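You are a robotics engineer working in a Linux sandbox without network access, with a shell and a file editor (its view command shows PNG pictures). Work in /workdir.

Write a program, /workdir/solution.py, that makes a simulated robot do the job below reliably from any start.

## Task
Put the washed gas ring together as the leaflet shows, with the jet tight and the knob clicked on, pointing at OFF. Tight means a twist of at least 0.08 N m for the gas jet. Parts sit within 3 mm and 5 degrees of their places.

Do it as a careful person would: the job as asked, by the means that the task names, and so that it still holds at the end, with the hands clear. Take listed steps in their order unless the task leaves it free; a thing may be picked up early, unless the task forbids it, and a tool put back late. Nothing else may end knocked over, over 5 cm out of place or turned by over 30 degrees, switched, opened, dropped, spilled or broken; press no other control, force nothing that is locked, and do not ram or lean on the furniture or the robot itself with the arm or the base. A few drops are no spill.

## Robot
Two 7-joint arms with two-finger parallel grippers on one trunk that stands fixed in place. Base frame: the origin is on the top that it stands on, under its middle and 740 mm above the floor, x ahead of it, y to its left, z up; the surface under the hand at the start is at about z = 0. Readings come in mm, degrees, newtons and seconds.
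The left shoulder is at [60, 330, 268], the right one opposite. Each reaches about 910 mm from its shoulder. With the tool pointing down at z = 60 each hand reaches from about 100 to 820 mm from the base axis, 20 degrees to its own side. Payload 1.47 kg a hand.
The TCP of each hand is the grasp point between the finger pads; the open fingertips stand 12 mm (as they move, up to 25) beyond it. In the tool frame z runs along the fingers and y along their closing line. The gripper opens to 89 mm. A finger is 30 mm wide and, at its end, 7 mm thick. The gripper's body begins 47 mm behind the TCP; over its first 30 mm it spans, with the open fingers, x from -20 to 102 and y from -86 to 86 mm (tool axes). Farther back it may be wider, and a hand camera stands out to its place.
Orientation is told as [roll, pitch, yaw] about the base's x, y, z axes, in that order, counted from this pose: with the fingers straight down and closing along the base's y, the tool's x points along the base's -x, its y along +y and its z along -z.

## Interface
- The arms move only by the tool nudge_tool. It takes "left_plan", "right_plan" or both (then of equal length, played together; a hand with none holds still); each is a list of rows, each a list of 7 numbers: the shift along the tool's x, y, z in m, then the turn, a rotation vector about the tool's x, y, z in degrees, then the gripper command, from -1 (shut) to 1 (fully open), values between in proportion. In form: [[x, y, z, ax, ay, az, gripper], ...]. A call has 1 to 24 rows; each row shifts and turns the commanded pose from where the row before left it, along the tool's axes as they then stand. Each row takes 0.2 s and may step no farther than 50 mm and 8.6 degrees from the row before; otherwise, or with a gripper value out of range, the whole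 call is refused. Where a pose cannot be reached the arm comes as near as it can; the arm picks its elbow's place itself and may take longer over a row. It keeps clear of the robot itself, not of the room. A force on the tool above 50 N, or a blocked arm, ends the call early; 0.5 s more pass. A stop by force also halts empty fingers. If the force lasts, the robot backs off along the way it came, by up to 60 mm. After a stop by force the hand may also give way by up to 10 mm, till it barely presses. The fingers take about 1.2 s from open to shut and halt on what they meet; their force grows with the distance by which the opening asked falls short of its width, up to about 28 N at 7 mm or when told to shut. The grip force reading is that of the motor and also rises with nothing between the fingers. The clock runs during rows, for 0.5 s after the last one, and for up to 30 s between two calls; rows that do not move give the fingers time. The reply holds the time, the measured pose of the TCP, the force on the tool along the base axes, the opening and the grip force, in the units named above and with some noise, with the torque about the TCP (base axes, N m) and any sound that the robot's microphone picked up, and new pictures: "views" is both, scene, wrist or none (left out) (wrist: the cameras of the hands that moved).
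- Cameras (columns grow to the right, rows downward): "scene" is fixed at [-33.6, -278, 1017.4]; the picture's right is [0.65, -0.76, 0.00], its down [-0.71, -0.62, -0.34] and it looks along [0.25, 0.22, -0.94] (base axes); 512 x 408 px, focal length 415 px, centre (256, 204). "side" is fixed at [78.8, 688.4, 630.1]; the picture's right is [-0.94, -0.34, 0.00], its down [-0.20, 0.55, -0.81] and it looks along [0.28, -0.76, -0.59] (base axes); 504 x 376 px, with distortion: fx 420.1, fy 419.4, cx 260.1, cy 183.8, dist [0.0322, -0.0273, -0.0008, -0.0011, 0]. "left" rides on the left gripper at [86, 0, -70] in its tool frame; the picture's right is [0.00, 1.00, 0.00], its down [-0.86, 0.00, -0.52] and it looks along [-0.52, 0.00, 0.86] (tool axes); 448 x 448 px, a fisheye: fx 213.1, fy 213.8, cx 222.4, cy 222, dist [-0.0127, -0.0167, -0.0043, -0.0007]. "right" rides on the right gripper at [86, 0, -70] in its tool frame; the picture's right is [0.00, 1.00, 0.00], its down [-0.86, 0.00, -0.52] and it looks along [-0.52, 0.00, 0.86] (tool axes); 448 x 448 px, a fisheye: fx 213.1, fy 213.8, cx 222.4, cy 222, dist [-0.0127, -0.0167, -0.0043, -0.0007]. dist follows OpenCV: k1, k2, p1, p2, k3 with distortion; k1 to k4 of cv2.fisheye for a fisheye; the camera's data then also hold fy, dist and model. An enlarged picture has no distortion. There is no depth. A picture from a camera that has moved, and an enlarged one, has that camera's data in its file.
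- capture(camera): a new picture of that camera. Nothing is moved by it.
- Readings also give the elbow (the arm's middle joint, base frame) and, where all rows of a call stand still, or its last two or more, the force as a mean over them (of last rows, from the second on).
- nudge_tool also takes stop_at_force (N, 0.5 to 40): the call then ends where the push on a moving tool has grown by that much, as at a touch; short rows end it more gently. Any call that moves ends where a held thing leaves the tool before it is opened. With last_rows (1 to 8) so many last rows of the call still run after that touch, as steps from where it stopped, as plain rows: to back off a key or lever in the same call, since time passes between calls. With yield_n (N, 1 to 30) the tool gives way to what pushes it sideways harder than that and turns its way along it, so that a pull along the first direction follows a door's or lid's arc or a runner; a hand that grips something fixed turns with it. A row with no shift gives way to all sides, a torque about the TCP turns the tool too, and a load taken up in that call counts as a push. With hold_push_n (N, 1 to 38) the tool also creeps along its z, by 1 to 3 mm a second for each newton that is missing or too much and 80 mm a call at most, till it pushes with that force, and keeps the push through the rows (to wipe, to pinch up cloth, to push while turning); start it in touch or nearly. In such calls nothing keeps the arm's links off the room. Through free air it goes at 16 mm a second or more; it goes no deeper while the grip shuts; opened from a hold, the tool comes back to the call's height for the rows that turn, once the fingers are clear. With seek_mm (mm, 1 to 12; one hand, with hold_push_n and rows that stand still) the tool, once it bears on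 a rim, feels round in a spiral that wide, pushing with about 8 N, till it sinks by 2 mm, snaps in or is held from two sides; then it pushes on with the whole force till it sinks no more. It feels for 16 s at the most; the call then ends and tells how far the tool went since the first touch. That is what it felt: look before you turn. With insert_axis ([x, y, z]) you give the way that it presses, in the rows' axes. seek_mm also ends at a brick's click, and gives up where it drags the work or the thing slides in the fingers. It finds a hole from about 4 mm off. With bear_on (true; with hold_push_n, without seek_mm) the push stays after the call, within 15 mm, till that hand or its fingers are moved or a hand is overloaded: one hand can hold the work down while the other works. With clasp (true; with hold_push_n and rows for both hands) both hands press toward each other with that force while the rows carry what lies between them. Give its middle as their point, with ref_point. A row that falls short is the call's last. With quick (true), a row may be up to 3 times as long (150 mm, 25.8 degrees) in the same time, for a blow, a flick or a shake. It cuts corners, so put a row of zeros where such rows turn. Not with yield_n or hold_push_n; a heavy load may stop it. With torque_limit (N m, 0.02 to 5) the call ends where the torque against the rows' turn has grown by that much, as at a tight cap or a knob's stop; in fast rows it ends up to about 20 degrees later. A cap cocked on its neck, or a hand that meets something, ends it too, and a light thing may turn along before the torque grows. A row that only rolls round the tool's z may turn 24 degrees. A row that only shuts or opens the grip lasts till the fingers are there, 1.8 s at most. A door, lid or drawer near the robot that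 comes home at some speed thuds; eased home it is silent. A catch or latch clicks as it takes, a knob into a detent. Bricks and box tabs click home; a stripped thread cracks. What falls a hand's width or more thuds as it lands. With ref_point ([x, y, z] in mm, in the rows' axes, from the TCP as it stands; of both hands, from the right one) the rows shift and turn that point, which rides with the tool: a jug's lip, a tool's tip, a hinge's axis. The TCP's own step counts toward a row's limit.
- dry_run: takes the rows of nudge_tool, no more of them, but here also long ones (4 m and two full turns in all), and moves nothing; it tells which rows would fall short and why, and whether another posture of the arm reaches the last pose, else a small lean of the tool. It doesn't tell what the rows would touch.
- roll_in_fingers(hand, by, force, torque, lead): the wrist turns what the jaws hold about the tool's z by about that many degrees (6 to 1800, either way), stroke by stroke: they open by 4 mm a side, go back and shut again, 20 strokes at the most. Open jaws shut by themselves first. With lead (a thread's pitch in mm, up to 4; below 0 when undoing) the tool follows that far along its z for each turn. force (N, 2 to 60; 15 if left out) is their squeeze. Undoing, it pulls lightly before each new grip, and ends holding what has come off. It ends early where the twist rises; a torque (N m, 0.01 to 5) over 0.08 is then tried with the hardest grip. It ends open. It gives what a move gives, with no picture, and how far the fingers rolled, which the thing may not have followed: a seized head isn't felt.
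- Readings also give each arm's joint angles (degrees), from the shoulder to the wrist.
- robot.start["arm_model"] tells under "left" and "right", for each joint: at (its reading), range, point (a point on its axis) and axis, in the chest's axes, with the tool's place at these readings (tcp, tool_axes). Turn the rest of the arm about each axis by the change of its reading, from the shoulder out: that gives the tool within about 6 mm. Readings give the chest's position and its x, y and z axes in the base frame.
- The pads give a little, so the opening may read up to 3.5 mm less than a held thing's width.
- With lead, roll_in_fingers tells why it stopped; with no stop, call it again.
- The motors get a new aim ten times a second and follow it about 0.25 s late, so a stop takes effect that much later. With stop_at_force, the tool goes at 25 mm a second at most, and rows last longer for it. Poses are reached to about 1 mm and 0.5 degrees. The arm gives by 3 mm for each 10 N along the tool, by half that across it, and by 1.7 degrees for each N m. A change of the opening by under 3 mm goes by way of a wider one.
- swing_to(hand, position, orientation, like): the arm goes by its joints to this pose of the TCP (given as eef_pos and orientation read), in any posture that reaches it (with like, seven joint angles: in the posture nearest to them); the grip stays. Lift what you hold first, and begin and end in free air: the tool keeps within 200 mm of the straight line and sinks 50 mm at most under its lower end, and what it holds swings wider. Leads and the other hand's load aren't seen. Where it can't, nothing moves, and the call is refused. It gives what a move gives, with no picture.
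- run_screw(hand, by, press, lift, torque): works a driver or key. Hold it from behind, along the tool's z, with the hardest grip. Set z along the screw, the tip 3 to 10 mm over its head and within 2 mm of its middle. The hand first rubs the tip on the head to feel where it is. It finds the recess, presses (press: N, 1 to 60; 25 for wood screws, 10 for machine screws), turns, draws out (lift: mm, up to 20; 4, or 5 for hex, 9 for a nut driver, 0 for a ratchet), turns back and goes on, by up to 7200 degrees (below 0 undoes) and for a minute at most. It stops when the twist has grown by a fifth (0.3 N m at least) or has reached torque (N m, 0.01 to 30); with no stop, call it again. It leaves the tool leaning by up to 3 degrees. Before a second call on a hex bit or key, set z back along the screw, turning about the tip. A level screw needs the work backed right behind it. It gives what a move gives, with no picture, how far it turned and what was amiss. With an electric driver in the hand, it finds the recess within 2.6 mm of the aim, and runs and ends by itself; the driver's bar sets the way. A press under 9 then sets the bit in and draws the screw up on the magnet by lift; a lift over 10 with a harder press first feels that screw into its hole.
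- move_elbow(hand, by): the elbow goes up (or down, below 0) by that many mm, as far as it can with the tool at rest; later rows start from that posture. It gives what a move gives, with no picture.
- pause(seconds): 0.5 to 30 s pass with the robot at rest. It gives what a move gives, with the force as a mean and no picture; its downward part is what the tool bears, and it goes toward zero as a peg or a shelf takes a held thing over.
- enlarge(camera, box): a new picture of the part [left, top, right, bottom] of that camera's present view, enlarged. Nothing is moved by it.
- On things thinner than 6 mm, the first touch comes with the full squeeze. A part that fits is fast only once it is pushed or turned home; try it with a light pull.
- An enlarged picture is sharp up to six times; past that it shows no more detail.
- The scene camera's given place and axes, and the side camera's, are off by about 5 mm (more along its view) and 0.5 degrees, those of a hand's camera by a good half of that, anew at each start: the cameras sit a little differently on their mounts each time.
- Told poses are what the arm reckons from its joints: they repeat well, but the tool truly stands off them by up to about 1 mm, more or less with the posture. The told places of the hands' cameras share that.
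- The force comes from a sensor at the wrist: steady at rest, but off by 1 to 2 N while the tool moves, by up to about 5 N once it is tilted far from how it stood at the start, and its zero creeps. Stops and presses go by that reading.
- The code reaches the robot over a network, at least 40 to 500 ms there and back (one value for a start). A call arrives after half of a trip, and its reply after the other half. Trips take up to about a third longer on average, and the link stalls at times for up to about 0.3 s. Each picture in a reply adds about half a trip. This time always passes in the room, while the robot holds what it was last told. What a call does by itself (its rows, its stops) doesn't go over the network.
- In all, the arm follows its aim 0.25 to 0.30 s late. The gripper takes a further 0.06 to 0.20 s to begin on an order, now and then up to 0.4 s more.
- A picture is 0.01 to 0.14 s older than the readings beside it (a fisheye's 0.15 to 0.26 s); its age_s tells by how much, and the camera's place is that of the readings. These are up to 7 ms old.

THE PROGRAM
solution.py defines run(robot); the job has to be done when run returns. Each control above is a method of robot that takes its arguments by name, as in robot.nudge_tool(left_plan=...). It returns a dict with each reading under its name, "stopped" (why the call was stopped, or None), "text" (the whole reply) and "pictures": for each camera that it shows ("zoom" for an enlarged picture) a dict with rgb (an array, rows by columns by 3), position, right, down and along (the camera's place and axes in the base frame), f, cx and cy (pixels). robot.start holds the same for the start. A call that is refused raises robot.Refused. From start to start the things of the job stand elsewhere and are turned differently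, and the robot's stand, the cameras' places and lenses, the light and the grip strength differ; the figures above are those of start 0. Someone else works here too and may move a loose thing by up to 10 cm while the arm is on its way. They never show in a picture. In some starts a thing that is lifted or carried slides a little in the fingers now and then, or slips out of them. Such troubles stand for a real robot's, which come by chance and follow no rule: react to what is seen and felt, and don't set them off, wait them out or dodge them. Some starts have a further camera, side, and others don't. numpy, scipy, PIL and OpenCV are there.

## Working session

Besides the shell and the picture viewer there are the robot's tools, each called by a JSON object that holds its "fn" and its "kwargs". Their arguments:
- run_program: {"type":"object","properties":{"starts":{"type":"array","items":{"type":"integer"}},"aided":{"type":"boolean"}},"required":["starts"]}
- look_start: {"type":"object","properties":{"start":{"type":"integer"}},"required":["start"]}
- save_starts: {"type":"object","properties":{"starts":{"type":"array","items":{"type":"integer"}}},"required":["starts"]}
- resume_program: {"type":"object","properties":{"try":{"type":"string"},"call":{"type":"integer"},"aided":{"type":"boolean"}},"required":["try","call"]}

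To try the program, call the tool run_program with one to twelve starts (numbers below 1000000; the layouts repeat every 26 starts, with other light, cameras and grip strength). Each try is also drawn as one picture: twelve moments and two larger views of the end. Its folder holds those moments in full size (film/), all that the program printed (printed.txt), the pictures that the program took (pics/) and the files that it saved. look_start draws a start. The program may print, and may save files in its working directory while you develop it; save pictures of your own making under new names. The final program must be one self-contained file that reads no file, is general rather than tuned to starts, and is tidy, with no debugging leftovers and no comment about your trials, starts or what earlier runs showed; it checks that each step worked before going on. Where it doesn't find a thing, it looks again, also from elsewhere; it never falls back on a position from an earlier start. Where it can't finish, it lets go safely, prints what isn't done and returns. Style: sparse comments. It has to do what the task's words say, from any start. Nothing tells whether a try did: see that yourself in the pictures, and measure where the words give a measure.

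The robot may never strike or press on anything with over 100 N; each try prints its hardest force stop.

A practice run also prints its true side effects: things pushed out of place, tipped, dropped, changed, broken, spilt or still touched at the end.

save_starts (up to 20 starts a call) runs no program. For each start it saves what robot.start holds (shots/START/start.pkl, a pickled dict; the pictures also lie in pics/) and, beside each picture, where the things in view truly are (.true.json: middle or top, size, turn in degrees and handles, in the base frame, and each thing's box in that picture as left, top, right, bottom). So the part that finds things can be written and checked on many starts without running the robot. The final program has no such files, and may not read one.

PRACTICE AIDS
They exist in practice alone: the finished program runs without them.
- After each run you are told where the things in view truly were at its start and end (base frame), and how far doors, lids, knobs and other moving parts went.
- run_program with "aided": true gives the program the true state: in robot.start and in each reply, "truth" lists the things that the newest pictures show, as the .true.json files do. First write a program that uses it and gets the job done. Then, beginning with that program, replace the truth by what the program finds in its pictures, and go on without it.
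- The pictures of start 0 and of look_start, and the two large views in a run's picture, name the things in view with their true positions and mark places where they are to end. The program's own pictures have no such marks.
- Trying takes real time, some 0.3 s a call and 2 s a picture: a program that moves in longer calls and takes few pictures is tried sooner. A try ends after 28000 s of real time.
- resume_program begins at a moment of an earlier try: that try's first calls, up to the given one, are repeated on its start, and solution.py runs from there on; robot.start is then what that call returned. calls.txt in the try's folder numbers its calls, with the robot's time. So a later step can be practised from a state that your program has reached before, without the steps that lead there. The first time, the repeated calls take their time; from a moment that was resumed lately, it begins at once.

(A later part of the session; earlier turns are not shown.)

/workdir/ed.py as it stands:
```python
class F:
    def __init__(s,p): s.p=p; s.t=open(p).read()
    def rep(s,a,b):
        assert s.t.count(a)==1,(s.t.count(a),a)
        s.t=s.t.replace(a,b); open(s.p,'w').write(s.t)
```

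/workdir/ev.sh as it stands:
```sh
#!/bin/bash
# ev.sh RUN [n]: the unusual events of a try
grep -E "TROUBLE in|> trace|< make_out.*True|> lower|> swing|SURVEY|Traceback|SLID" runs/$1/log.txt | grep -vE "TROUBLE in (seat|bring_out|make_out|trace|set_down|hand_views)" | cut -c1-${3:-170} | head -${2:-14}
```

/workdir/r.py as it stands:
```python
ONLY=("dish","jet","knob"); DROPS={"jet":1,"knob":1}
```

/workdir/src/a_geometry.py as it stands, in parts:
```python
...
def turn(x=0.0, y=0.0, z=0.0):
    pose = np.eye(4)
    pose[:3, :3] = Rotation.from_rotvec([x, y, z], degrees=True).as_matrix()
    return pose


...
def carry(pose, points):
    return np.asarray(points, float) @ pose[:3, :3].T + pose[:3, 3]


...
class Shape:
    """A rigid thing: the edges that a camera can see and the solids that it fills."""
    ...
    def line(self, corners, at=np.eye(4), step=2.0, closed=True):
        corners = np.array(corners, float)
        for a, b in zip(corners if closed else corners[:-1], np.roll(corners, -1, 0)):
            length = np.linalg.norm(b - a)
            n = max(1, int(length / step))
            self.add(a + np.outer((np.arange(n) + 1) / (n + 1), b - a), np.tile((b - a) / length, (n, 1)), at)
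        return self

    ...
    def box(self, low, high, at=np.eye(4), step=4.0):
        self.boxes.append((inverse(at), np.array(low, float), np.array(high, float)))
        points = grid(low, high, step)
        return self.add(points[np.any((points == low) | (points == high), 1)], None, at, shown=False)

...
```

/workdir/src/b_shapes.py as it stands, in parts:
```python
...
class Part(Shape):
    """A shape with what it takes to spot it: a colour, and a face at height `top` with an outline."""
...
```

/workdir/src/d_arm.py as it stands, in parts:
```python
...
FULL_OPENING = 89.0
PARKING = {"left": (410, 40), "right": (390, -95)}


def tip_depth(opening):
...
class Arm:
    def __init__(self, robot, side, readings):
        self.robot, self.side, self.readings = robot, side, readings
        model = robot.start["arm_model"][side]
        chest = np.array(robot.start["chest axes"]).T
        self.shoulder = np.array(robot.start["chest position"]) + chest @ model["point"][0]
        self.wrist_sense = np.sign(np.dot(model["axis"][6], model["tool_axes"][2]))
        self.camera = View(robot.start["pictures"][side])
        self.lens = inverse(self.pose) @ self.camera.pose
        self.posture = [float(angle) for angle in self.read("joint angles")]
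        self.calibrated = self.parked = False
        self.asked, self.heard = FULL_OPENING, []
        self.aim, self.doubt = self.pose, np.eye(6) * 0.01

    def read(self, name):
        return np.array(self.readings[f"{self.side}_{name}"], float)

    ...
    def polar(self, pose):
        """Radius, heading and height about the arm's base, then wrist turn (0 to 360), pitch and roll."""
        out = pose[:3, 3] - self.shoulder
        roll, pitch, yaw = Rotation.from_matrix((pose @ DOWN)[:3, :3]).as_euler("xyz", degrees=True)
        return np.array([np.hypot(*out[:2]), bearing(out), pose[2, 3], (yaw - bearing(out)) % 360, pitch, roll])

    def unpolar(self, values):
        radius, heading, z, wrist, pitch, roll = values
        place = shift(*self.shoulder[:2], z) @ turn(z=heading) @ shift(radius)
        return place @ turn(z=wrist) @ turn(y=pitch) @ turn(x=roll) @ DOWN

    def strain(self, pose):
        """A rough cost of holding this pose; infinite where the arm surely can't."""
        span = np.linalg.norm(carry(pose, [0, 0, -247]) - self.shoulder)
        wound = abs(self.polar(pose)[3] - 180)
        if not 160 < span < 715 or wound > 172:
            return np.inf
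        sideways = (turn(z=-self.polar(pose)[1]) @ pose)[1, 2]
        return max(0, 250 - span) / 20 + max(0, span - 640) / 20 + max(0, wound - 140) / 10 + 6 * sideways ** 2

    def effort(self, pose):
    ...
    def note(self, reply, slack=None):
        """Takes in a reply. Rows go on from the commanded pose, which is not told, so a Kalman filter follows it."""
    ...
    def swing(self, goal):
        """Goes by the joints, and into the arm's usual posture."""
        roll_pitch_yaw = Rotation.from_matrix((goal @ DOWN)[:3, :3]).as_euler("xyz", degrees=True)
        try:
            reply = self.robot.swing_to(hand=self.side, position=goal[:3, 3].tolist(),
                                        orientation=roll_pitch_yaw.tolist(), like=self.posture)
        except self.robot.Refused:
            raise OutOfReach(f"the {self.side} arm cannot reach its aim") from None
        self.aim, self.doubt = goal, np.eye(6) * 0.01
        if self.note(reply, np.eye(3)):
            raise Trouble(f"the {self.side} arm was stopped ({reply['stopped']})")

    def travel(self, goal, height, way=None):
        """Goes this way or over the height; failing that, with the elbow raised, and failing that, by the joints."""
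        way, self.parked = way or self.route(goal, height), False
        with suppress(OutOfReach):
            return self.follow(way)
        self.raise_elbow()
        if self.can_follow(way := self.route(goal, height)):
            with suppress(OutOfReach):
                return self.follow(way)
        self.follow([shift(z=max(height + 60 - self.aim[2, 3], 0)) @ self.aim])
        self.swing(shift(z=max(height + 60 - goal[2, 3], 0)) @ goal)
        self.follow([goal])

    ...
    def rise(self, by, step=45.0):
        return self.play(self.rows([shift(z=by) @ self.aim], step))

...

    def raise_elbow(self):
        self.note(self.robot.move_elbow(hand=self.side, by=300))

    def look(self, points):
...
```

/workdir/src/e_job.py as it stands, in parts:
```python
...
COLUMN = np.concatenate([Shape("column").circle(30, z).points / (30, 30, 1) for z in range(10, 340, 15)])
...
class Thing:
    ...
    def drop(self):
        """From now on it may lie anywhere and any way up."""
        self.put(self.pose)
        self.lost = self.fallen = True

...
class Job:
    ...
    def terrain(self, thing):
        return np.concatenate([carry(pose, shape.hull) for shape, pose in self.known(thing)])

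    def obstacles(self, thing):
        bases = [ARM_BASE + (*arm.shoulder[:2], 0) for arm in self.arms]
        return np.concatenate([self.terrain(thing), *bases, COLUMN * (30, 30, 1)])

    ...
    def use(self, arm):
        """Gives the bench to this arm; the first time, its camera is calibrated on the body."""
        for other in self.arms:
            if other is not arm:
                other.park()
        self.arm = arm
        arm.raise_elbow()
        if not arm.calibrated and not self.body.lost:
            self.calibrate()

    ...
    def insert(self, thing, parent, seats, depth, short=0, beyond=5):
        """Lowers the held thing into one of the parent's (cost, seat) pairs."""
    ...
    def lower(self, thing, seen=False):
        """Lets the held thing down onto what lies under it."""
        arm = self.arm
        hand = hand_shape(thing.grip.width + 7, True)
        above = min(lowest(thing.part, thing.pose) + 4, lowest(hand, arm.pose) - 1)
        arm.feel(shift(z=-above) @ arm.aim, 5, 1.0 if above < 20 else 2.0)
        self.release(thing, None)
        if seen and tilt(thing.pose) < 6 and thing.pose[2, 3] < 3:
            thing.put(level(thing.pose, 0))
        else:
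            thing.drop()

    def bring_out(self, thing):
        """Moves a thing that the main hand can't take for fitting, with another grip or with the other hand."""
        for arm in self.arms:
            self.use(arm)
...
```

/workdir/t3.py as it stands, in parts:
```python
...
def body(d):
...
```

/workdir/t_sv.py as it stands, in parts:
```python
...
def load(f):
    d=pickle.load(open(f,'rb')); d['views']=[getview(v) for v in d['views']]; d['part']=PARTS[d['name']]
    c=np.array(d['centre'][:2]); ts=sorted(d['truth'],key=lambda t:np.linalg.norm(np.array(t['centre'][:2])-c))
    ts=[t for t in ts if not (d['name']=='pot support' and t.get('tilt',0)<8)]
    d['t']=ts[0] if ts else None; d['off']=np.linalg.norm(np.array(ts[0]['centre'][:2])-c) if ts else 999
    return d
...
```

```bash
cd /workdir; cat runs/034_start1104/printed.txt | cut -c1-300 | head -20; ./ev.sh 034_start1104 30 150; grep -E "nudge_tool|swing_to" runs/034_start1104/log.txt | grep -E "stopped|leant|touch" | grep -v "as much as was asked" | cut -c1-330 | head; python3 - <<'E'
import pickle, numpy as np
s=pickle.load(open('shots/16/start.pkl','rb'))
m=s['arm_model']['right']
T=np.array(m['tool_axes']); 
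for k in range(7): print(k+1, m['at'][k], m['range'][k], (T@(np.array(m['point'][k])-m['tcp'])).round(), (T@np.array(m['axis'][k])).round(2))
E
```

```text
The gas ring is together.
[ 76  149.9] ! TROUBLE in insert DROPPED ON PURPOSE
[ 79  153.8] > trace gas jet[361.93 -24.94 115.9    0.18   0.08 -44.53]
[ 89  169.3] SURVEY gas jet [361.95 -24.98   0.  ] 200 3 28s best [(9.4, [348.0, -9.0, 73.0]), (9.2, [347.0, -9.0, 74.0])] truth [([347.0, -9.0, 72.0]
[ 98  193.5] SURVEY gas jet [347.66  -9.27  72.58] 30 3 27s best [(10.2, [347.0, -9.0, 73.0]), (8.9, [349.0, -11.0, 72.0])] truth [([347.0, -9.0, 72.0
[ 98  193.5] < make_out gas jet[ 354.25  -15.19   74.89 -121.15   41.78   86.77] = True
[112  222.9]    SLID gas jet [ 0.99 -0.93 -0.98] 1 True
[116  228.1] > lower gas jet[ 387.05 -306.59   14.14  -33.61    9.45  136.6 ] .
[119  235.0] > trace gas jet[ 386.81 -306.06    2.87  -33.48    9.42  136.62]
[128  249.2] SURVEY gas jet [ 383.31 -303.54   11.33] 30 3 15s best [(11.9, [390.0, -308.0, 8.0]), (10.9, [390.0, -308.0, 5.0])] truth [([389.0, -308.
[128  249.2] < make_out gas jet[ 389.38 -307.58    0.      0.      0.     14.67] = True
[170  414.9] ! TROUBLE in insert DROPPED ON PURPOSE
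[173  419.2] > trace gas knob[204.26  26.31  96.01  -0.1   -0.12 -36.13]
[182  431.3] SURVEY gas knob [204.26  26.33   0.  ] 200 3 205s best [(11.1, [196.0, 66.0, 15.0]), (10.9, [196.0, 66.0, 14.0])] truth [([196.0, 66.0, 1
[191  474.2] SURVEY gas knob [196.2   65.93  14.78] 30 3 38s best [(12.6, [196.0, 66.0, 15.0]), (12.2, [196.0, 66.0, 14.0])] truth [([196.0, 66.0, 14.
[191  474.2] < make_out gas knob[189.69  75.    20.83 117.5   28.97  28.66] = True
[205  510.2]    SLID gas knob [ 1.85  2.79 -1.45] 4 True
[211  523.4]    SLID gas knob [-0.09 -0.12  0.93] 13 True
[211  523.4] > lower gas knob[ 411.61  147.2    28.87   22.86 -111.37  -70.15] .
[214  530.1] > trace gas knob[ 411.71  147.     19.57   22.86 -111.37  -70.15]
[225  549.8] SURVEY gas knob [402.18 154.74  16.76] 30 3 19s best [(15.3, [392.0, 154.0, 13.0]), (15.0, [392.0, 155.0, 13.0])] truth [([392.0, 154.0, 
[225  549.8] < make_out gas knob[ 398.16  147.43   20.52   51.85 -140.41  -65.35] = True
[243  591.5] > lower gas knob[ 396.72 -314.09   22.76   25.02  -52.36 -131.21] .
[246  599.4] > trace gas knob[ 396.5  -313.71   11.96   25.05  -52.32 -131.12]
[255  613.7] SURVEY gas knob [ 390.12 -307.45   20.85] 30 3 15s best [(17.4, [403.0, -323.0, 13.0]), (17.4, [403.0, -323.0, 13.0])] truth [([403.0, -3
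[255  613.7] < make_out gas knob[ 403.3  -322.91    0.      0.      0.     46.83] = True
[115  222.9]    nudge_tool r 15  [ 401.2 -315.9   38.7] [ -1.9  67.6 -36.3] F [-2.7 -1.7 -2.7] T [ 0.26  0.16 -0.45] w 17.2 E 433 | the right forearm leant on something, up to 4 N
1 -60.57 [-175.0, 175.0] [346.  56.  77.] [-0.  0. -1.]
2 -33.61 [-116.0, 118.0] [346.  56.  77.] [-0.87  0.49  0.  ]
3 37.3 [-175.0, 175.0] [ 426.  198. -167.] [ 0.27  0.48 -0.83]
4 120.75 [-3.0, 181.0] [ 381.  183. -190.] [-0.45  0.83  0.34]
5 19.64 [-175.0, 175.0] [  66.   37. -247.] [-0.87 -0.49  0.05]
6 87.26 [-95.0, 178.0] [  66.   37. -247.] [-0.49  0.87  0.  ]
7 150.82 [-175.0, 175.0] [   0.    0. -150.] [-0. -0.  1.]
```

View /workdir/runs/034_start1104/film.png

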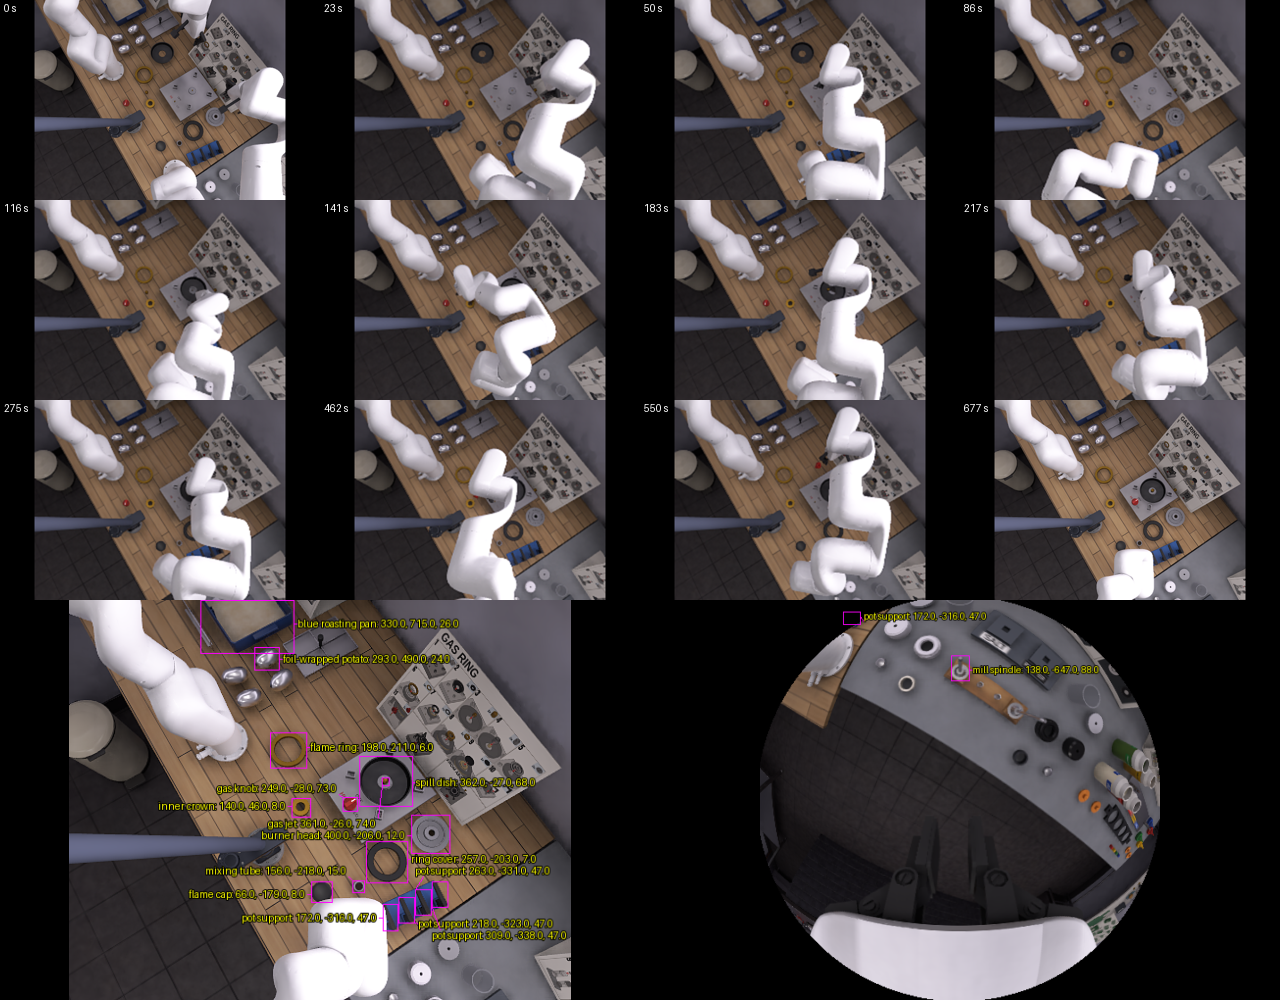

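```bash
cd /workdir; python3 - <<'E'
import json,glob,collections
import numpy as np
rel=collections.defaultdict(list)
for d in sorted(glob.glob('shots/*/')):
    ts={}
    for f in glob.glob(d+'pics/*.true.json')+glob.glob(d+'*.true.json'):
        j=json.load(open(f))
        for t in (j if isinstance(j,list) else j.get('things',[])):
            ts[(t['name'],tuple(t.get('centre',t.get('top',[0]))))]=t
    b=[t for (n,_),t in ts.items() if 'body' in n and 'gas' in n or n=='gas ring']
    if not b:
        print(d,[n for n,_ in ts][:40]); break
    c=np.array(b[0].get('centre',b[0].get('top')))
    for (n,p),t in ts.items():
        rel[n].append((np.array(p)-c*[1,1,0],t.get('size')))
for n,v in rel.items():
    P=np.array([p for p,_ in v]); print(n,len(v),P.min(0).round(),P.max(0).round(),v[0][1])
E
grep -E "nudge_tool r|swing_to" runs/034_start1104/log.txt | python3 -c "
import sys,re
for l in sys.stdin:
    m=re.findall(r'\[([^\]]*)\]',re.sub(r'\{.*\}','',l))
    p=[float(x) for x in m[1].split()]
    if p[1]<-280: print(m[0],p,m[2],m[3])
"
```

```text
shots/1/ ['spill dish', 'mixing tube', 'burner head', 'flame ring', 'ring cover', 'inner crown', 'flame cap', 'pot support', 'pot support', 'pot support', 'pot support', 'gas jet', 'gas knob', 'clear mill barrel', 'mill spindle', 'white mill foot']
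spill dish 1 [ 51. 225.  10.] [ 51. 225.  10.] [138.0, 138.0, 19.0]
mixing tube 1 [-145.  166.   15.] [-145.  166.   15.] [28.0, 28.0, 30.0]
burner head 1 [  64. -185.   12.] [  64. -185.   12.] [104.0, 104.0, 24.0]
flame ring 1 [-135.  307.    6.] [-135.  307.    6.] [104.0, 104.0, 12.0]
ring cover 1 [ -86. -190.    7.] [ -86. -190.    7.] [108.0, 108.0, 13.0]
inner crown 1 [-173. -292.    8.] [-173. -292.    8.] [50.0, 50.0, 16.0]
flame cap 1 [-279. -137.    8.] [-279. -137.    8.] [54.0, 54.0, 15.0]
pot support 4 [-106. -314.   47.] [  31. -302.   47.] [62.0, 10.0, 70.0]
gas jet 1 [-187.   82.   10.] [-187.   82.   10.] [18.0, 18.0, 19.0]
gas knob 1 [-299.   83.   13.] [-299.   83.   13.] [36.0, 36.0, 25.0]
gas ring body 1 [ 0.  0. 38.] [ 0.  0. 38.] [208.0, 268.0, 76.0]
leaflet 1 [238. -17. 133.] [238. -17. 133.] [420.0, 193.0, 265.0]
blue draining holder 1 [ -37. -312.   16.] [ -37. -312.   16.] [68.0, 180.0, 32.0]
  2    1.3 [26.1, -718.5, 339.5]    0.     0.2 -135.   0.3 -0.2  0.2
  3    6.9 [26.4, -718.5, 339.5]    0.     0.1 -135.   0.3  0.1 -0.3
 21   50.9 [266.9, -665.7, 324.6]  0.1 -0.1 -8.  -0.3  0.1 -0.1
 22   57.3 [24.2, -717.4, 339.9]   0.1  -0.2 -44.3  0.1 -0.2  0. 
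 32   80.3 [61.8, -534.2, 249.9] -0.1  0.1 90.1  0.  -0.1 -0.1
 35   86.0 [268.2, -369.8, 250.8]  -0.1   0.1 149.7 -0.1 -0.2 -0.3
115  222.9 [401.2, -315.9, 38.7]  -1.9  67.6 -36.3 -2.7 -1.7 -2.7
117  228.1 [401.0, -315.5, 27.5]  -1.9  67.7 -36.3 -2.9 -1.5 -1.7
118  232.5 [401.0, -315.4, 27.4]  -1.9  67.7 -36.3 -2.9 -1.8 -2.5
119  233.7 [400.4, -316.0, 67.0]  -1.9  67.6 -36.3 -2.6 -1.8 -2.4
124  239.5 [409.3, -288.5, 249.9]   -0.2    0.  -149.7 -0.5 -0.2 -0.1
127  244.3 [398.0, -329.1, 249.6]  -0.1  -0.1 120.2 -0.3  0.3 -0.4
131  256.4 [389.2, -307.2, 83.0]   0.    0.1 149.5 -0.3  0.1 -0.1
134  260.4 [388.7, -307.6, 48.5]   0.    0.1 149.5 -0.4  0.1  0. 
136  262.6 [389.3, -307.0, 48.7]  -0.1   0.1 149.5 -0.3 -0.3  0.2
137  264.3 [389.5, -307.3, 27.9]   0.    0.1 149.5 -0.3 -0.2  0.2
138  266.9 [389.3, -307.3, 27.7]   0.    0.1 149.5 -0.3  0.1  0.1
139  268.5 [389.6, -307.4, 37.4]  -0.1   0.1 149.5 -0.5 -0.1 -0.3
242  582.7 [406.6, -323.6, 38.7]   0.7  68.7 -43.8 -2.7 -1.9 -2.6
244  591.5 [406.4, -323.1, 27.9]   0.7  68.8 -43.7 -2.6 -2.  -1.3
245  595.9 [406.4, -323.2, 27.9]   0.7  68.7 -43.7 -2.4 -2.2 -2.4
246  597.6 [453.1, -368.9, 53.2]   0.7  68.7 -43.8 -2.8 -2.1 -2.2
248  599.4 [375.2, -281.3, 249.5]  -0.1   0.  -60.  -0.1 -0.1 -0.3
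251  604.1 [415.8, -292.1, 249.8]    0.    -0.1 -149.9 -0.5 -0.3  0. 
254  608.9 [404.7, -333.3, 249.1]   0.    0.  120.1 -0.2  0.  -0.1
258  625.3 [403.1, -323.1, 93.5]  0.1  0.  46.8 -0.7  0.   0.1
261  630.1 [402.9, -322.0, 55.3]  0.1  0.  46.8 -0.6  0.1  0.2
263  632.5 [403.4, -322.8, 55.1]  0.1  0.  46.3 -0.5  0.1  0. 
264  634.3 [403.2, -323.3, 37.8]  0.1  0.  46.3 -0.5  0.1  0.2
265  636.5 [403.2, -323.2, 37.9]  0.1  0.  46.3 -0.6 -0.4  0.6
266  638.1 [403.6, -322.2, 48.2]  0.1  0.  46.3 -0.8  0.  -0.2
282  666.9 [319.2, -598.3, 320.8]   0.1   0.4 -98.8 -0.3  0.   0.3
283  673.3 [25.1, -716.8, 340.1]   -0.2    0.  -146.2 -0.3 -0.4 -0.1
```

```bash
cd /workdir; cat src/b_shapes.py
```

```text
# ---------------------------------------------------------------- the things

class Part(Shape):
    """A shape with what it takes to spot it: a colour, and a face at height `top` with an outline."""

    def __init__(self, name, colour, top, turns=(0,), spin=0):
        super().__init__(name, colour)
        self.top, self.turns, self.spin = top, turns, spin
        self.outline = Shape(name)
        self.face = np.zeros((0, 3))

    @cached_property
    def middle(self):
        return (self.hull.min(0) + self.hull.max(0)) / 2

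    @cached_property
    def size(self):
        return np.linalg.norm(self.hull - self.middle, axis=1).max()

    def attitudes(self, step):
        """Poses in all orientations, about `step` apart, with the middle over the origin and the lowest point at 0."""
        for lean in range(0, 181, step):
            count = max(1, round(360 / step * np.sin(np.radians(lean))))
            for azimuth, spin in product(np.arange(count) * 360 / count, range(0, max(self.spin, 1), step)):
                pose = turn(z=azimuth) @ turn(y=lean) @ turn(z=spin) @ shift(*-self.middle)
                yield shift(z=-lowest(self, pose)) @ pose

    def round_face(self, inner, outer, *rims):
        points = grid([-outer] * 2, [outer] * 2, outer / 14)
        r = np.linalg.norm(points, axis=1)
        points = points[(r >= inner) & (r <= outer)]
        self.face = np.c_[points, np.full(len(points), self.top)]
        for r in rims:
            self.outline.circle(r, self.top)
        return self

    def square_face(self, x0, x1, y0, y1):
        self.face = grid([x0 + 2, y0 + 2, self.top], [x1 - 2, y1 - 2, self.top], (y1 - y0) / 12 + 2)
        self.outline.rectangle(x0, x1, y0, y1, self.top)
        return self


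SOCKETS = [turn(z=a) @ shift(92, 0, 58) @ turn(z=180) for a in (45, -45, 135, -135)]
SPINDLE = shift(-112, 0, 58)
SLOTS = [shift(x, -20, 12) @ turn(z=90) for x in (-69, -23, 23, 69)]
SAG = shift(z=-0.5) @ turn(y=1)  # how a support stands in a socket


def make_body():
    """Its origin lies on the table under the stud; x runs from the spindle to OFF."""
    body = Part("gas ring body", "steel", 58, range(-180, 180, 3)).square_face(-142, 98, -102, 102)
    body.rectangle(-142, 98, -102, 102, 57.7, step=8).box((-141, -101, 0), (97, 101, 57), step=8)
    for at in SOCKETS:
        body.rectangle(-12.5, 12.5, -9.5, 9.5, 18, at=at, step=3).rectangle(-9.5, 9.5, -6.5, 6.5, 18, at=at)
        body.outline.rectangle(-9.5, 9.5, -6.5, 6.5, 18, at=at, step=1)
        body.box((-12.5, -9.5, 0), (12.5, 9.5, 18), at)
        for x, y in grid([-12.5, -9.5], [12.5, 9.5], 30):
            body.line([(x, y, 0), (x, y, 18)], at, 3, closed=False)
    body.lathe([(0, 58), (20, 58), (20, 62.5), (18.5, 64), (3, 64), (3, 72.7), (2, 74), (0, 74)], plain=(1, 4))
    body.lathe([(0, 0), (3.5, 0), (3.5, 13), (2.5, 14), (0, 14)], SPINDLE, plain=(1,))
    body.outline.circle(19.5, 63).circle(3, 72, shift(-112))
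    strokes = [(-118.6, -107.3, y) for y in (24.5, 26.8, 29.2, 31.5, 36.5, 38.85)]
    strokes += [(-86.3, -77.5, y) for y in (2.1, 0.35, -5.7, -7.5)] + [(-117.1, -109, y) for y in (-24.05, -25.75)]
    for x0, x1, y in strokes:
        body.line([(x0, y, 58.2), (x1, y, 58.2)], closed=False)
    for x, y in ((-77.5, 2.1), (-77.5, -5.7), (-117.1, -24.05)):
        body.line([(x, y, 58.2), (x, y - 6.4, 58.2)], closed=False)
    return body


def make_holder(filled):
    holder = Part("draining holder", "blue", 12, range(-180, 180, 4)).square_face(-90, 90, -34, 34)
    holder.rectangle(-89.7, 89.7, -33.7, 33.7, 11.7, step=4).box((-89, -33, 0), (89, 33, 11.5), step=8)
    for at in SLOTS:
        holder.rectangle(-12.5, 12.5, -9.5, 9.5, 20, at=at).box((-12.5, -9.5, 0), (12.5, 9.5, 20), at)
    for at in filled:
        holder.join(SUPPORT, at)
    return holder


def make_support():
    """Its origin is the foot of its post; its arm points along x."""
    support = Part("pot support", "black", 70, range(-180, 180, 5), spin=360).square_face(-8, 54, -5, 5)
    side = [(-8, 0), (-8, 70), (54, 70), (54, 63), (8, 51), (8, 0)]
    for y in (-5, 5):
        support.line([(x, y, z) for x, z in side])
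    for x, z in side[:4] + side[5:]:
        support.line([(x, -5, z), (x, 5, z)], step=0.8, closed=False)
    support.box((-8, -5, 0), (8, 5, 70)).box((0, -5, 63), (54, 5, 70))
    return support.box((0, -5, 0), (47, 5, 6.5), shift(8, 0, 51) @ turn(y=-14.6))


def make_knob():
    """Its white mark points along x."""
    knob = Part("gas knob", "red", 12, spin=180).round_face(0, 15, 18)
    knob.lathe([(0, 10), (4, 10), (4, 0), (18, 0), (18, 10.5), (16.5, 12), (0, 12)], plain=(1,))
    knob.rectangle(3, 15, -1.3, 1.3, 25.2, step=0.5).rectangle(-16.8, 16.8, -5.6, 5.6, 23.8)
    for y in (-5.8, 5.8):
        knob.line([(-15, y, 12), (15, y, 12)], closed=False)
    return knob.box((-16.8, -5.6, 10), (16.8, 5.6, 24))


BODY, SUPPORT, KNOB = make_body(), make_support(), make_knob()
HOLDER = make_holder([])
STAND = Shape("leaflet stand", None).box((0, -245, -4), (340, 265, 0), shift(120) @ turn(y=-53.9), step=10)
DISH = Part("spill dish", "black", 19).round_face(30, 66, 69.4).lathe(
    [(20.5, 0), (64.5, 0), (69.4, 19), (65.8, 19), (61, 4), (20.5, 2.2)], plain=(0, 1))
JET = Part("gas jet", "brass", 15).round_face(0, 7, 8.7).lathe(
    [(0, 10), (3.3, 10), (3.3, 0), (8.8, 0), (8.6, 15), (4, 19), (0.9, 19), (0, 19)], plain=(1,))
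TUBE = Part("mixing tube", "steel", 30).round_face(10.8, 13.2, 14, 9.8).lathe(
    [(9.8, 1.2), (11, 0), (13, 0), (14, 1), (14, 29), (13, 30), (11, 30), (9.8, 28.8)])
HEAD = Part("burner head", "steel", 13).round_face(24, 49, 51.8).lathe(
    [(14.6, 0), (20, 0), (20, 8), (51.8, 8), (51.8, 12.8), (38.5, 12.8), (38.5, 17.6), (37, 19), (35.3, 18.6),
     (35.1, 12.8), (20, 12.8), (20, 23), (19, 24), (9, 23.8), (9, 20), (14.6, 20)], plain=(14, 15))
RING = Part("flame ring", "brass", 12).round_face(42, 50, 51.8, 39.5).lathe(
    [(39.1, 0.8), (52, 0.2), (51.8, 12), (40, 12), (39.1, 11)])
COVER = Part("ring cover", "black", 12).round_face(38, 52, 54, 35.5).lathe(
    [(35, 0), (38.5, 0), (38.5, 5.3), (54.1, 5.3), (54.1, 10.5), (52.5, 12.3), (36.6, 13), (35.1, 11.4)])
CROWN = Part("inner crown", "brass", 16).round_face(14.5, 23, 25, 12.5).lathe(
    [(12, 6), (21, 6), (21, 0), (25, 0), (25, 15.6), (24.5, 16), (13, 16), (12, 15)])
CAP = Part("flame cap", "black", 13).round_face(0, 24, 26.8).lathe(
    [(0, 0), (11.5, 0), (11.5, 7.3), (26.9, 7.3), (26.6, 13.5), (0, 15)])
```

```bash
cd /workdir; ls shots | tr '\n' ' '; python3 - <<'E'
import json,glob,collections
import numpy as np
rel=collections.defaultdict(list)
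best=[]
for d in sorted(glob.glob('shots/*/')):
    ts={}
    for f in glob.glob(d+'**/*.true.json',recursive=True):
        j=json.load(open(f))
        for t in (j if isinstance(j,list) else j.get('things',[])):
            ts[(t['name'],tuple(t.get('centre',t.get('top',[0]))))]=t
    b=[t for (n,_),t in ts.items() if n=='gas ring body']
    if not b: continue
    c=np.array(b[0].get('centre',b[0].get('top')))
    best.append((c[1],c[0],d))
    for (n,p),t in ts.items():
        rel[n].append((np.array(p)-c*[1,1,0],t.get('size')))
print(sorted(best))
for n,v in rel.items():
    P=np.array([p for p,_ in v]); print(n,len(v),P.min(0).round(),P.max(0).round(),v[0][1])
E
```

```text
0 1 10 11 12 13 14 15 16 17 18 19 2 20 21 22 23 24 25 26 27 28 29 3 30 31 32 33 34 35 36 37 38 4 47 5 6 7 8 9 [(np.float64(-175.0), np.float64(402.0), 'shots/11/'), (np.float64(-175.0), np.float64(402.0), 'shots/15/'), (np.float64(-175.0), np.float64(402.0), 'shots/16/'), (np.float64(-175.0), np.float64(402.0), 'shots/27/'), (np.float64(-175.0), np.float64(402.0), 'shots/34/'), (np.float64(-175.0), np.float64(402.0), 'shots/35/'), (np.float64(-175.0), np.float64(402.0), 'shots/8/'), (np.float64(-175.0), np.float64(402.0), 'shots/9/'), (np.float64(-125.0), np.float64(402.0), 'shots/24/'), (np.float64(-75.0), np.float64(402.0), 'shots/0/'), (np.float64(-75.0), np.float64(402.0), 'shots/2/'), (np.float64(-75.0), np.float64(402.0), 'shots/26/'), (np.float64(-75.0), np.float64(402.0), 'shots/28/'), (np.float64(-75.0), np.float64(402.0), 'shots/29/'), (np.float64(-75.0), np.float64(402.0), 'shots/3/'), (np.float64(-75.0), np.float64(402.0), 'shots/30/'), (np.float64(-75.0), np.float64(402.0), 'shots/33/'), (np.float64(-75.0), np.float64(402.0), 'shots/4/'), (np.float64(-75.0), np.float64(402.0), 'shots/7/'),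 (np.float64(-25.0), np.float64(352.0), 'shots/12/'), (np.float64(-25.0), np.float64(352.0), 'shots/14/'), (np.float64(-25.0), np.float64(352.0), 'shots/18/'), (np.float64(-25.0), np.float64(352.0), 'shots/21/'), (np.float64(-25.0), np.float64(352.0), 'shots/22/'), (np.float64(-25.0), np.float64(352.0), 'shots/38/'), (np.float64(-25.0), np.float64(352.0), 'shots/47/'), (np.float64(-25.0), np.float64(402.0), 'shots/17/'), (np.float64(-25.0), np.float64(402.0), 'shots/19/'), (np.float64(-25.0), np.float64(402.0), 'shots/23/'), (np.float64(-25.0), np.float64(402.0), 'shots/31/'), (np.float64(-25.0), np.float64(402.0), 'shots/5/')]
spill dish 31 [-23. 197.  10.] [ 51. 295.  10.] [138.0, 138.0, 19.0]
mixing tube 31 [-310. -327.   15.] [-145.  220.   15.] [28.0, 28.0, 30.0]
burner head 31 [   6. -305.   12.] [ 175. -177.   12.] [104.0, 104.0, 24.0]
flame ring 31 [-216.  182.    6.] [-117.  307.    6.] [104.0, 104.0, 12.0]
ring cover 31 [-303. -287.    7.] [ -59. -178.    7.] [108.0, 108.0, 13.0]
inner crown 31 [-340. -292.    8.] [-49. 219.   8.] [50.0, 50.0, 16.0]
flame cap 31 [-319. -204.    8.] [-190.  210.    8.] [54.0, 54.0, 15.0]
pot support 124 [-222. -319.   47.] [ 115. -291.   47.] [62.0, 10.0, 70.0]
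gas jet 31 [-308.  -35.   10.] [-106.  187.   10.] [18.0, 18.0, 19.0]
gas knob 31 [-324.  -14.   13.] [-106.  223.   13.] [36.0, 36.0, 25.0]
gas ring body 31 [ 0.  0. 38.] [ 0.  0. 38.] [208.0, 268.0, 76.0]
leaflet 27 [232. -17. 133.] [238.  38. 133.] [420.0, 193.0, 265.0]
blue draining holder 20 [ -99. -321.   16.] [  46. -301.   16.] [68.0, 180.0, 32.0]
foil-wrapped potato 12 [-59. 429.  24.] [-59. 429.  24.] [80.0, 52.0, 48.0]
mill collar 2 [ -89. -442.   10.] [ -89. -442.   10.] [54.0, 51.0, 19.0]
potato rack 1 [106. 472.  28.] [106. 472.  28.] [134.0, 194.0, 56.0]
```

```bash
cd /workdir; python3 - <<'E'
import pickle, numpy as np, cv2
ims=[]
for k in (12,17):
    s=pickle.load(open(f'shots/{k}/start.pkl','rb'))
    for cam in ('scene','side'):
        if cam not in s['pictures']: continue
        p=s['pictures'][cam]
        im=cv2.resize(np.array(p['rgb'])[:,:,::-1],None,fx=1.4,fy=1.4,interpolation=cv2.INTER_CUBIC)
        b={12:(362,-25),17:(412,-25)}[k]
        def pr(P):
            d=np.array(P,float)-p['position']; z=d@p['along']
            return (int(1.4*(p['cx']+p['f']*(d@p['right'])/z)),int(1.4*(p['cy']+p['f']*(d@p['down'])/z)))
        for y in (-400,-500,-600,400,500,600):
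            cv2.line(im,pr((b[0]-300,b[1]+y,0)),pr((b[0]+320,b[1]+y,0)),(0,255,0),1)
        for x in (0,100,200,320):
            cv2.line(im,pr((b[0]+x,b[1]-700,0)),pr((b[0]+x,b[1]+700,0)),(0,0,255),1)
        ims.append(cv2.resize(im,(716,571)))
cv2.imwrite('m.png',np.hstack(ims[:3]) if len(ims)>2 else np.hstack(ims))
print(len(ims))
E
```

```text
4
```

View /workdir/m.png

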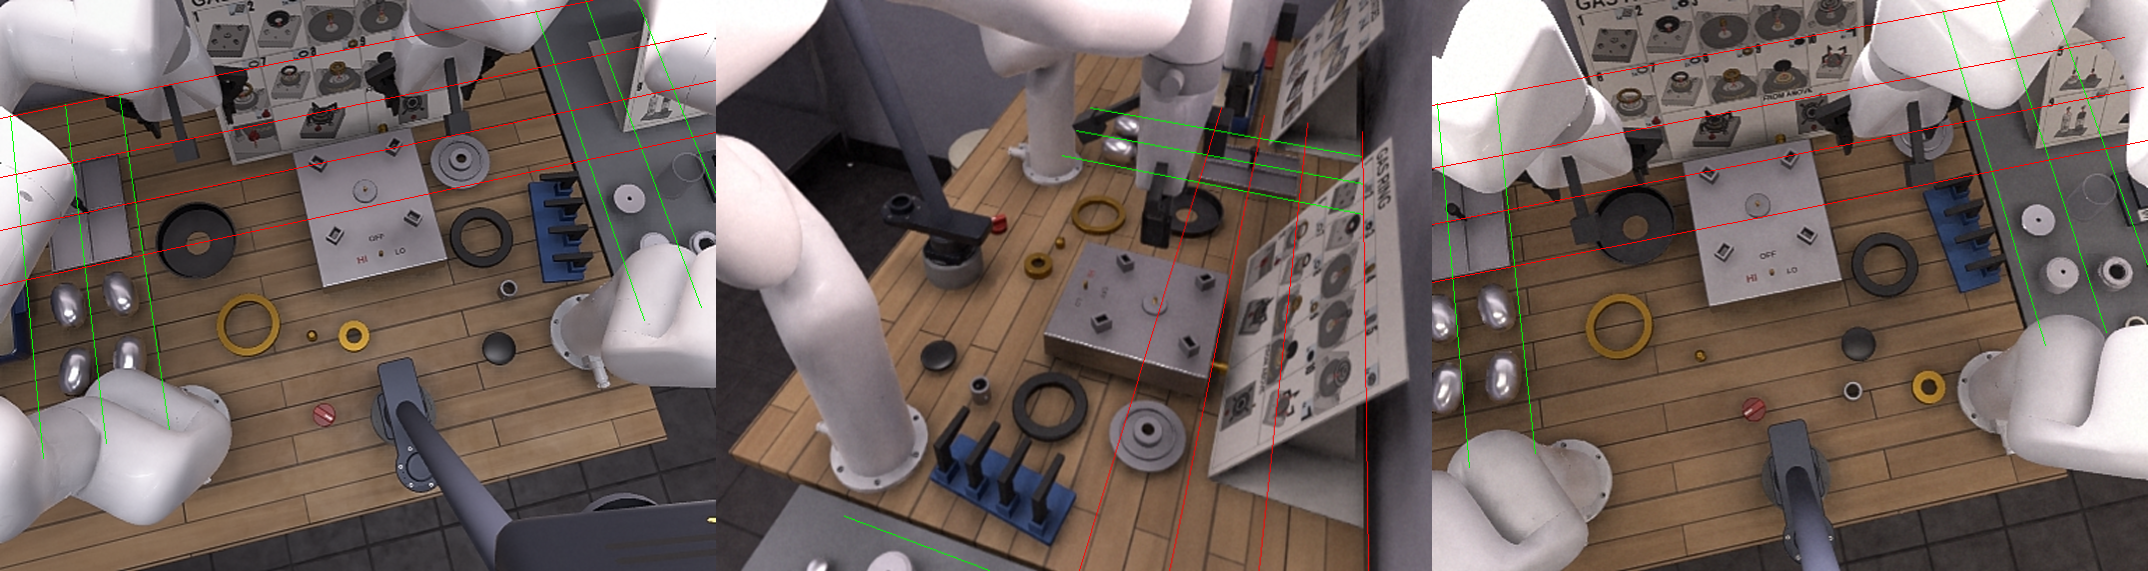

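```bash
cd /workdir; cp -r src src_old6; cat > solution.py <<'E'
import numpy as np
def show(r,tag):
    print(tag, r['right_eef_pos'], r['right_orientation'], r['right_joint angles'], r['right_elbow'], r.get('stopped'), round(r['t'],1))
def run(robot):
    r=robot.start; show(r,'start')
    like=[79.2, -35.7, -47.6, 126.8, -25.9, 80.1, -137.7]
    for pos,ori in (([380,-200,330],[0,0,-150]),([400,-300,340],[0,0,180]),([300,-330,400],[0,0,180]),([25,-718,340],[0,0,90])):
        for lk in ([0,-30,0,100,0,80,0],):
            try:
                r=robot.swing_to(hand='right',position=pos,orientation=ori,like=lk); show(r,'swing'); print(r['text'][-300:])
                return
            except robot.Refused as e: print('refused',pos,e)
E
```

```text
(no output)
```

{"fn": "resume_program", "kwargs": {"try": "034_start1101", "call": 147, "aided": true}}

```text
start 1101: the program ran to its end; ended at 239 s after 1 calls; force stops 0; side effects: none; picture: runs/035_start1101/film.png
truly, at the start (base frame, mm): spill dish middle [379.0, 67.0, 10.0], turned -71.0 degrees; mixing tube middle [108.0, -435.0, 15.0], turned 18.0 degrees; burner head middle [468.0, -361.0, 12.0], turned -87.0 degrees; flame ring middle [186.0, 105.0, 6.0], turned -84.0 degrees; ring cover middle [235.0, -362.0, 7.0], turned -84.0 degrees; inner crown middle [353.0, -343.0, 8.0], turned -27.0 degrees; flame cap middle [162.0, -224.0, 8.0], turned 114.0 degrees; pot support middle [380.0, -485.0, 47.0], turned -93.0 degrees; pot support middle [425.0, -488.0, 47.0], turned -93.0 degrees; pot support middle [471.0, -490.0, 47.0], turned -93.0 degrees; pot support middle [517.0, -493.0, 47.0], turned -93.0 degrees; gas jet middle [182.0, -76.0, 10.0], turned -4.0 degrees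; gas knob middle [185.0, -12.0, 13.0], turned 67.0 degrees; blue draining holder middle [448.0, -493.0, 16.0], turned -93.0 degrees; leaflet middle [637.0, -164.0, 133.0], turned -89.0 degrees; gas ring body middle [402.0, -175.0, 38.0], turned -90.0 degrees
truly, at the end (base frame, mm): spill dish middle [413.0, -175.0, 68.0], turned -86.0 degrees; mixing tube middle [108.0, -435.0, 15.0], turned 18.0 degrees; burner head middle [468.0, -361.0, 12.0], turned -87.0 degrees; flame ring middle [186.0, 105.0, 6.0], turned -84.0 degrees; ring cover middle [235.0, -362.0, 7.0], turned -84.0 degrees; inner crown middle [353.0, -343.0, 8.0], turned -27.0 degrees; flame cap middle [162.0, -224.0, 8.0], turned 114.0 degrees; pot support middle [380.0, -485.0, 47.0], turned -93.0 degrees; pot support middle [425.0, -488.0, 47.0], turned -93.0 degrees; pot support middle [471.0, -490.0, 47.0], turned -93.0 degrees; pot support middle [517.0, -493.0, 47.0], turned -93.0 degrees; gas jet middle [377.0, 67.0, 10.0], turned -140.0 degrees; gas knob middle [185.0, -11.0, 13.0], turned 67.0 degrees; gas ring body middle [402.0, -175.0, 38.0], turned -90.0 degrees; blue roasting pan middle [380.0, 565.0, 26.0], turned -90.0 degrees; leaflet middle [637.0, -164.0, 133.0], turned -89.0 degrees
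start [468.1, -88.8, 250.0] [-0.6, 0.1, 119.8] [14.2, 33.3, 28.6, 71.1, 164.2, -78.8, -78.0] [247.0, -256.9, 488.1] None 234.1
swing [380.3, -199.9, 330.1] [0.1, 0.3, -150.2] [21.1, -26.2, 0.9, 125.2, 0.3, 80.6, -8.0] [-16.9, -359.0, 554.0] None 238.6
ip_width: 88.9
right_grasp_force: 0.1
right_joint angles: [21.1, -26.2, 0.9, 125.2, 0.3, 80.6, -8.0]
right_elbow: [-16.9, -359.0, 554.0]
chest position: [-0.1, 0.0, 268.0]
chest axes: [[1.0, 0.0, 0.0], [0.0, 1.0, 0.0], [0.0, 0.0, 1.0]]
hardest press of base, trunk or arm so far: 39 N
stops so far: 1
```

```bash
cd /workdir; python3 - <<'E'
import sys; sys.path.insert(0,'/workdir')
from ed import F
f=F('src/d_arm.py')
f.rep('''PARKING = {"left": (410, 40), "right": (390, -95)}
''','''PARKING = {"left": (410, 40), "right": (390, -95)}
POSTURE = [0, -30, 0, 100, 0, 80, 0]
''')
f.rep('''        self.posture = [float(angle) for angle in self.read("joint angles")]
''','')
f.rep("like=self.posture","like=POSTURE")
f.rep('''        if not 160 < span < 715 or wound > 172:
            return np.inf
        sideways = (turn(z=-self.polar(pose)[1]) @ pose)[1, 2]
        return max(0, 250 - span) / 20 + max(0, span - 640) / 20 + max(0, wound - 140) / 10 + 6 * sideways ** 2
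''','''        outward, sideways = (turn(z=-self.polar(pose)[1]) @ pose)[:2, 2]
        if not 160 < span < 715 or wound > 172 or outward > 0.75:
            return np.inf
        leaning = sideways ** 2 + max(0, outward) ** 2
        return max(0, 250 - span) / 20 + max(0, span - 640) / 20 + max(0, wound - 140) / 10 + 6 * leaning
''')
f.rep('''    def raise_elbow(self):
        self.note(self.robot.move_elbow(hand=self.side, by=300))
''','''    def ease(self):
        """Gives the arm its usual posture: the wrist bent the right way, and the elbow high."""
        roll, bend = self.read("joint angles")[4:6]
        if abs(roll) > 90 or bend < 0:
            self.rise(max(250 - self.aim[2, 3], 0))
            with suppress(OutOfReach):
                self.swing(self.unpolar([330, np.clip(self.polar(self.aim)[1], -60, 60), 330, 180, 0, 0]))
        self.note(self.robot.move_elbow(hand=self.side, by=300))
''')
f.rep("failing that, with the elbow raised, and","failing that, with the arm eased, and")
s=open('src/d_arm.py').read().replace('raise_elbow','ease'); open('src/d_arm.py','w').write(s)
s=open('src/e_job.py').read().replace('raise_elbow','ease'); open('src/e_job.py','w').write(s)
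f=F('src/b_shapes.py')
f.rep('''DISH = Part("spill dish"''','''FENCE = Shape("the wall and the neighbours' things").box((320, -700, 0), (320, 700, 400), step=25)
FENCE.box((90, -700, 0), (320, -470, 280), step=25).box((-300, -420, 0), (320, -420, 100), step=15)
FENCE.box((90, 570, 0), (320, 700, 280), step=25).box((-300, 420, 0), (320, 420, 60), step=15)
DISH = Part("spill dish"''')
f=F('src/e_job.py')
f.rep("return np.concatenate([self.terrain(thing), *bases, COLUMN * (30, 30, 1)])","return np.concatenate([self.terrain(thing), *bases, COLUMN * (30, 30, 1), carry(self.body.pose, FENCE.hull)])")
f.rep('''        else:
            thing.drop()

    def bring_out''','''        else:
            thing.drop()
        arm.ease()

    def bring_out''')
E
grep -n "ease()" src/*.py; grep -n "raise_elbow" *.py | grep -v solution | head; cat build.sh
```

```text
src/d_arm.py:230:        self.ease()
src/d_arm.py:272:            self.ease()
src/e_job.py:365:        arm.ease()
src/e_job.py:389:        arm.ease()
src/e_job.py:609:        arm.ease()
src/e_job.py:629:        arm.ease()
#!/bin/bash
# build.sh [extra files]: debug build;  build.sh final: clean build
cd /workdir
if [ "$1" = final ]; then cat src/*.py > solution.py; else cat src/*.py "$@" z_debug.py > solution.py; fi
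python3 -m py_compile solution.py && wc -l solution.py
```

```bash
cd /workdir; echo 'ONLY=("dish","jet","tube","knob"); DROPS={"jet":1,"knob":1,"tube":1}' > r.py; ./build.sh r.py
```

```text
1905 solution.py
```

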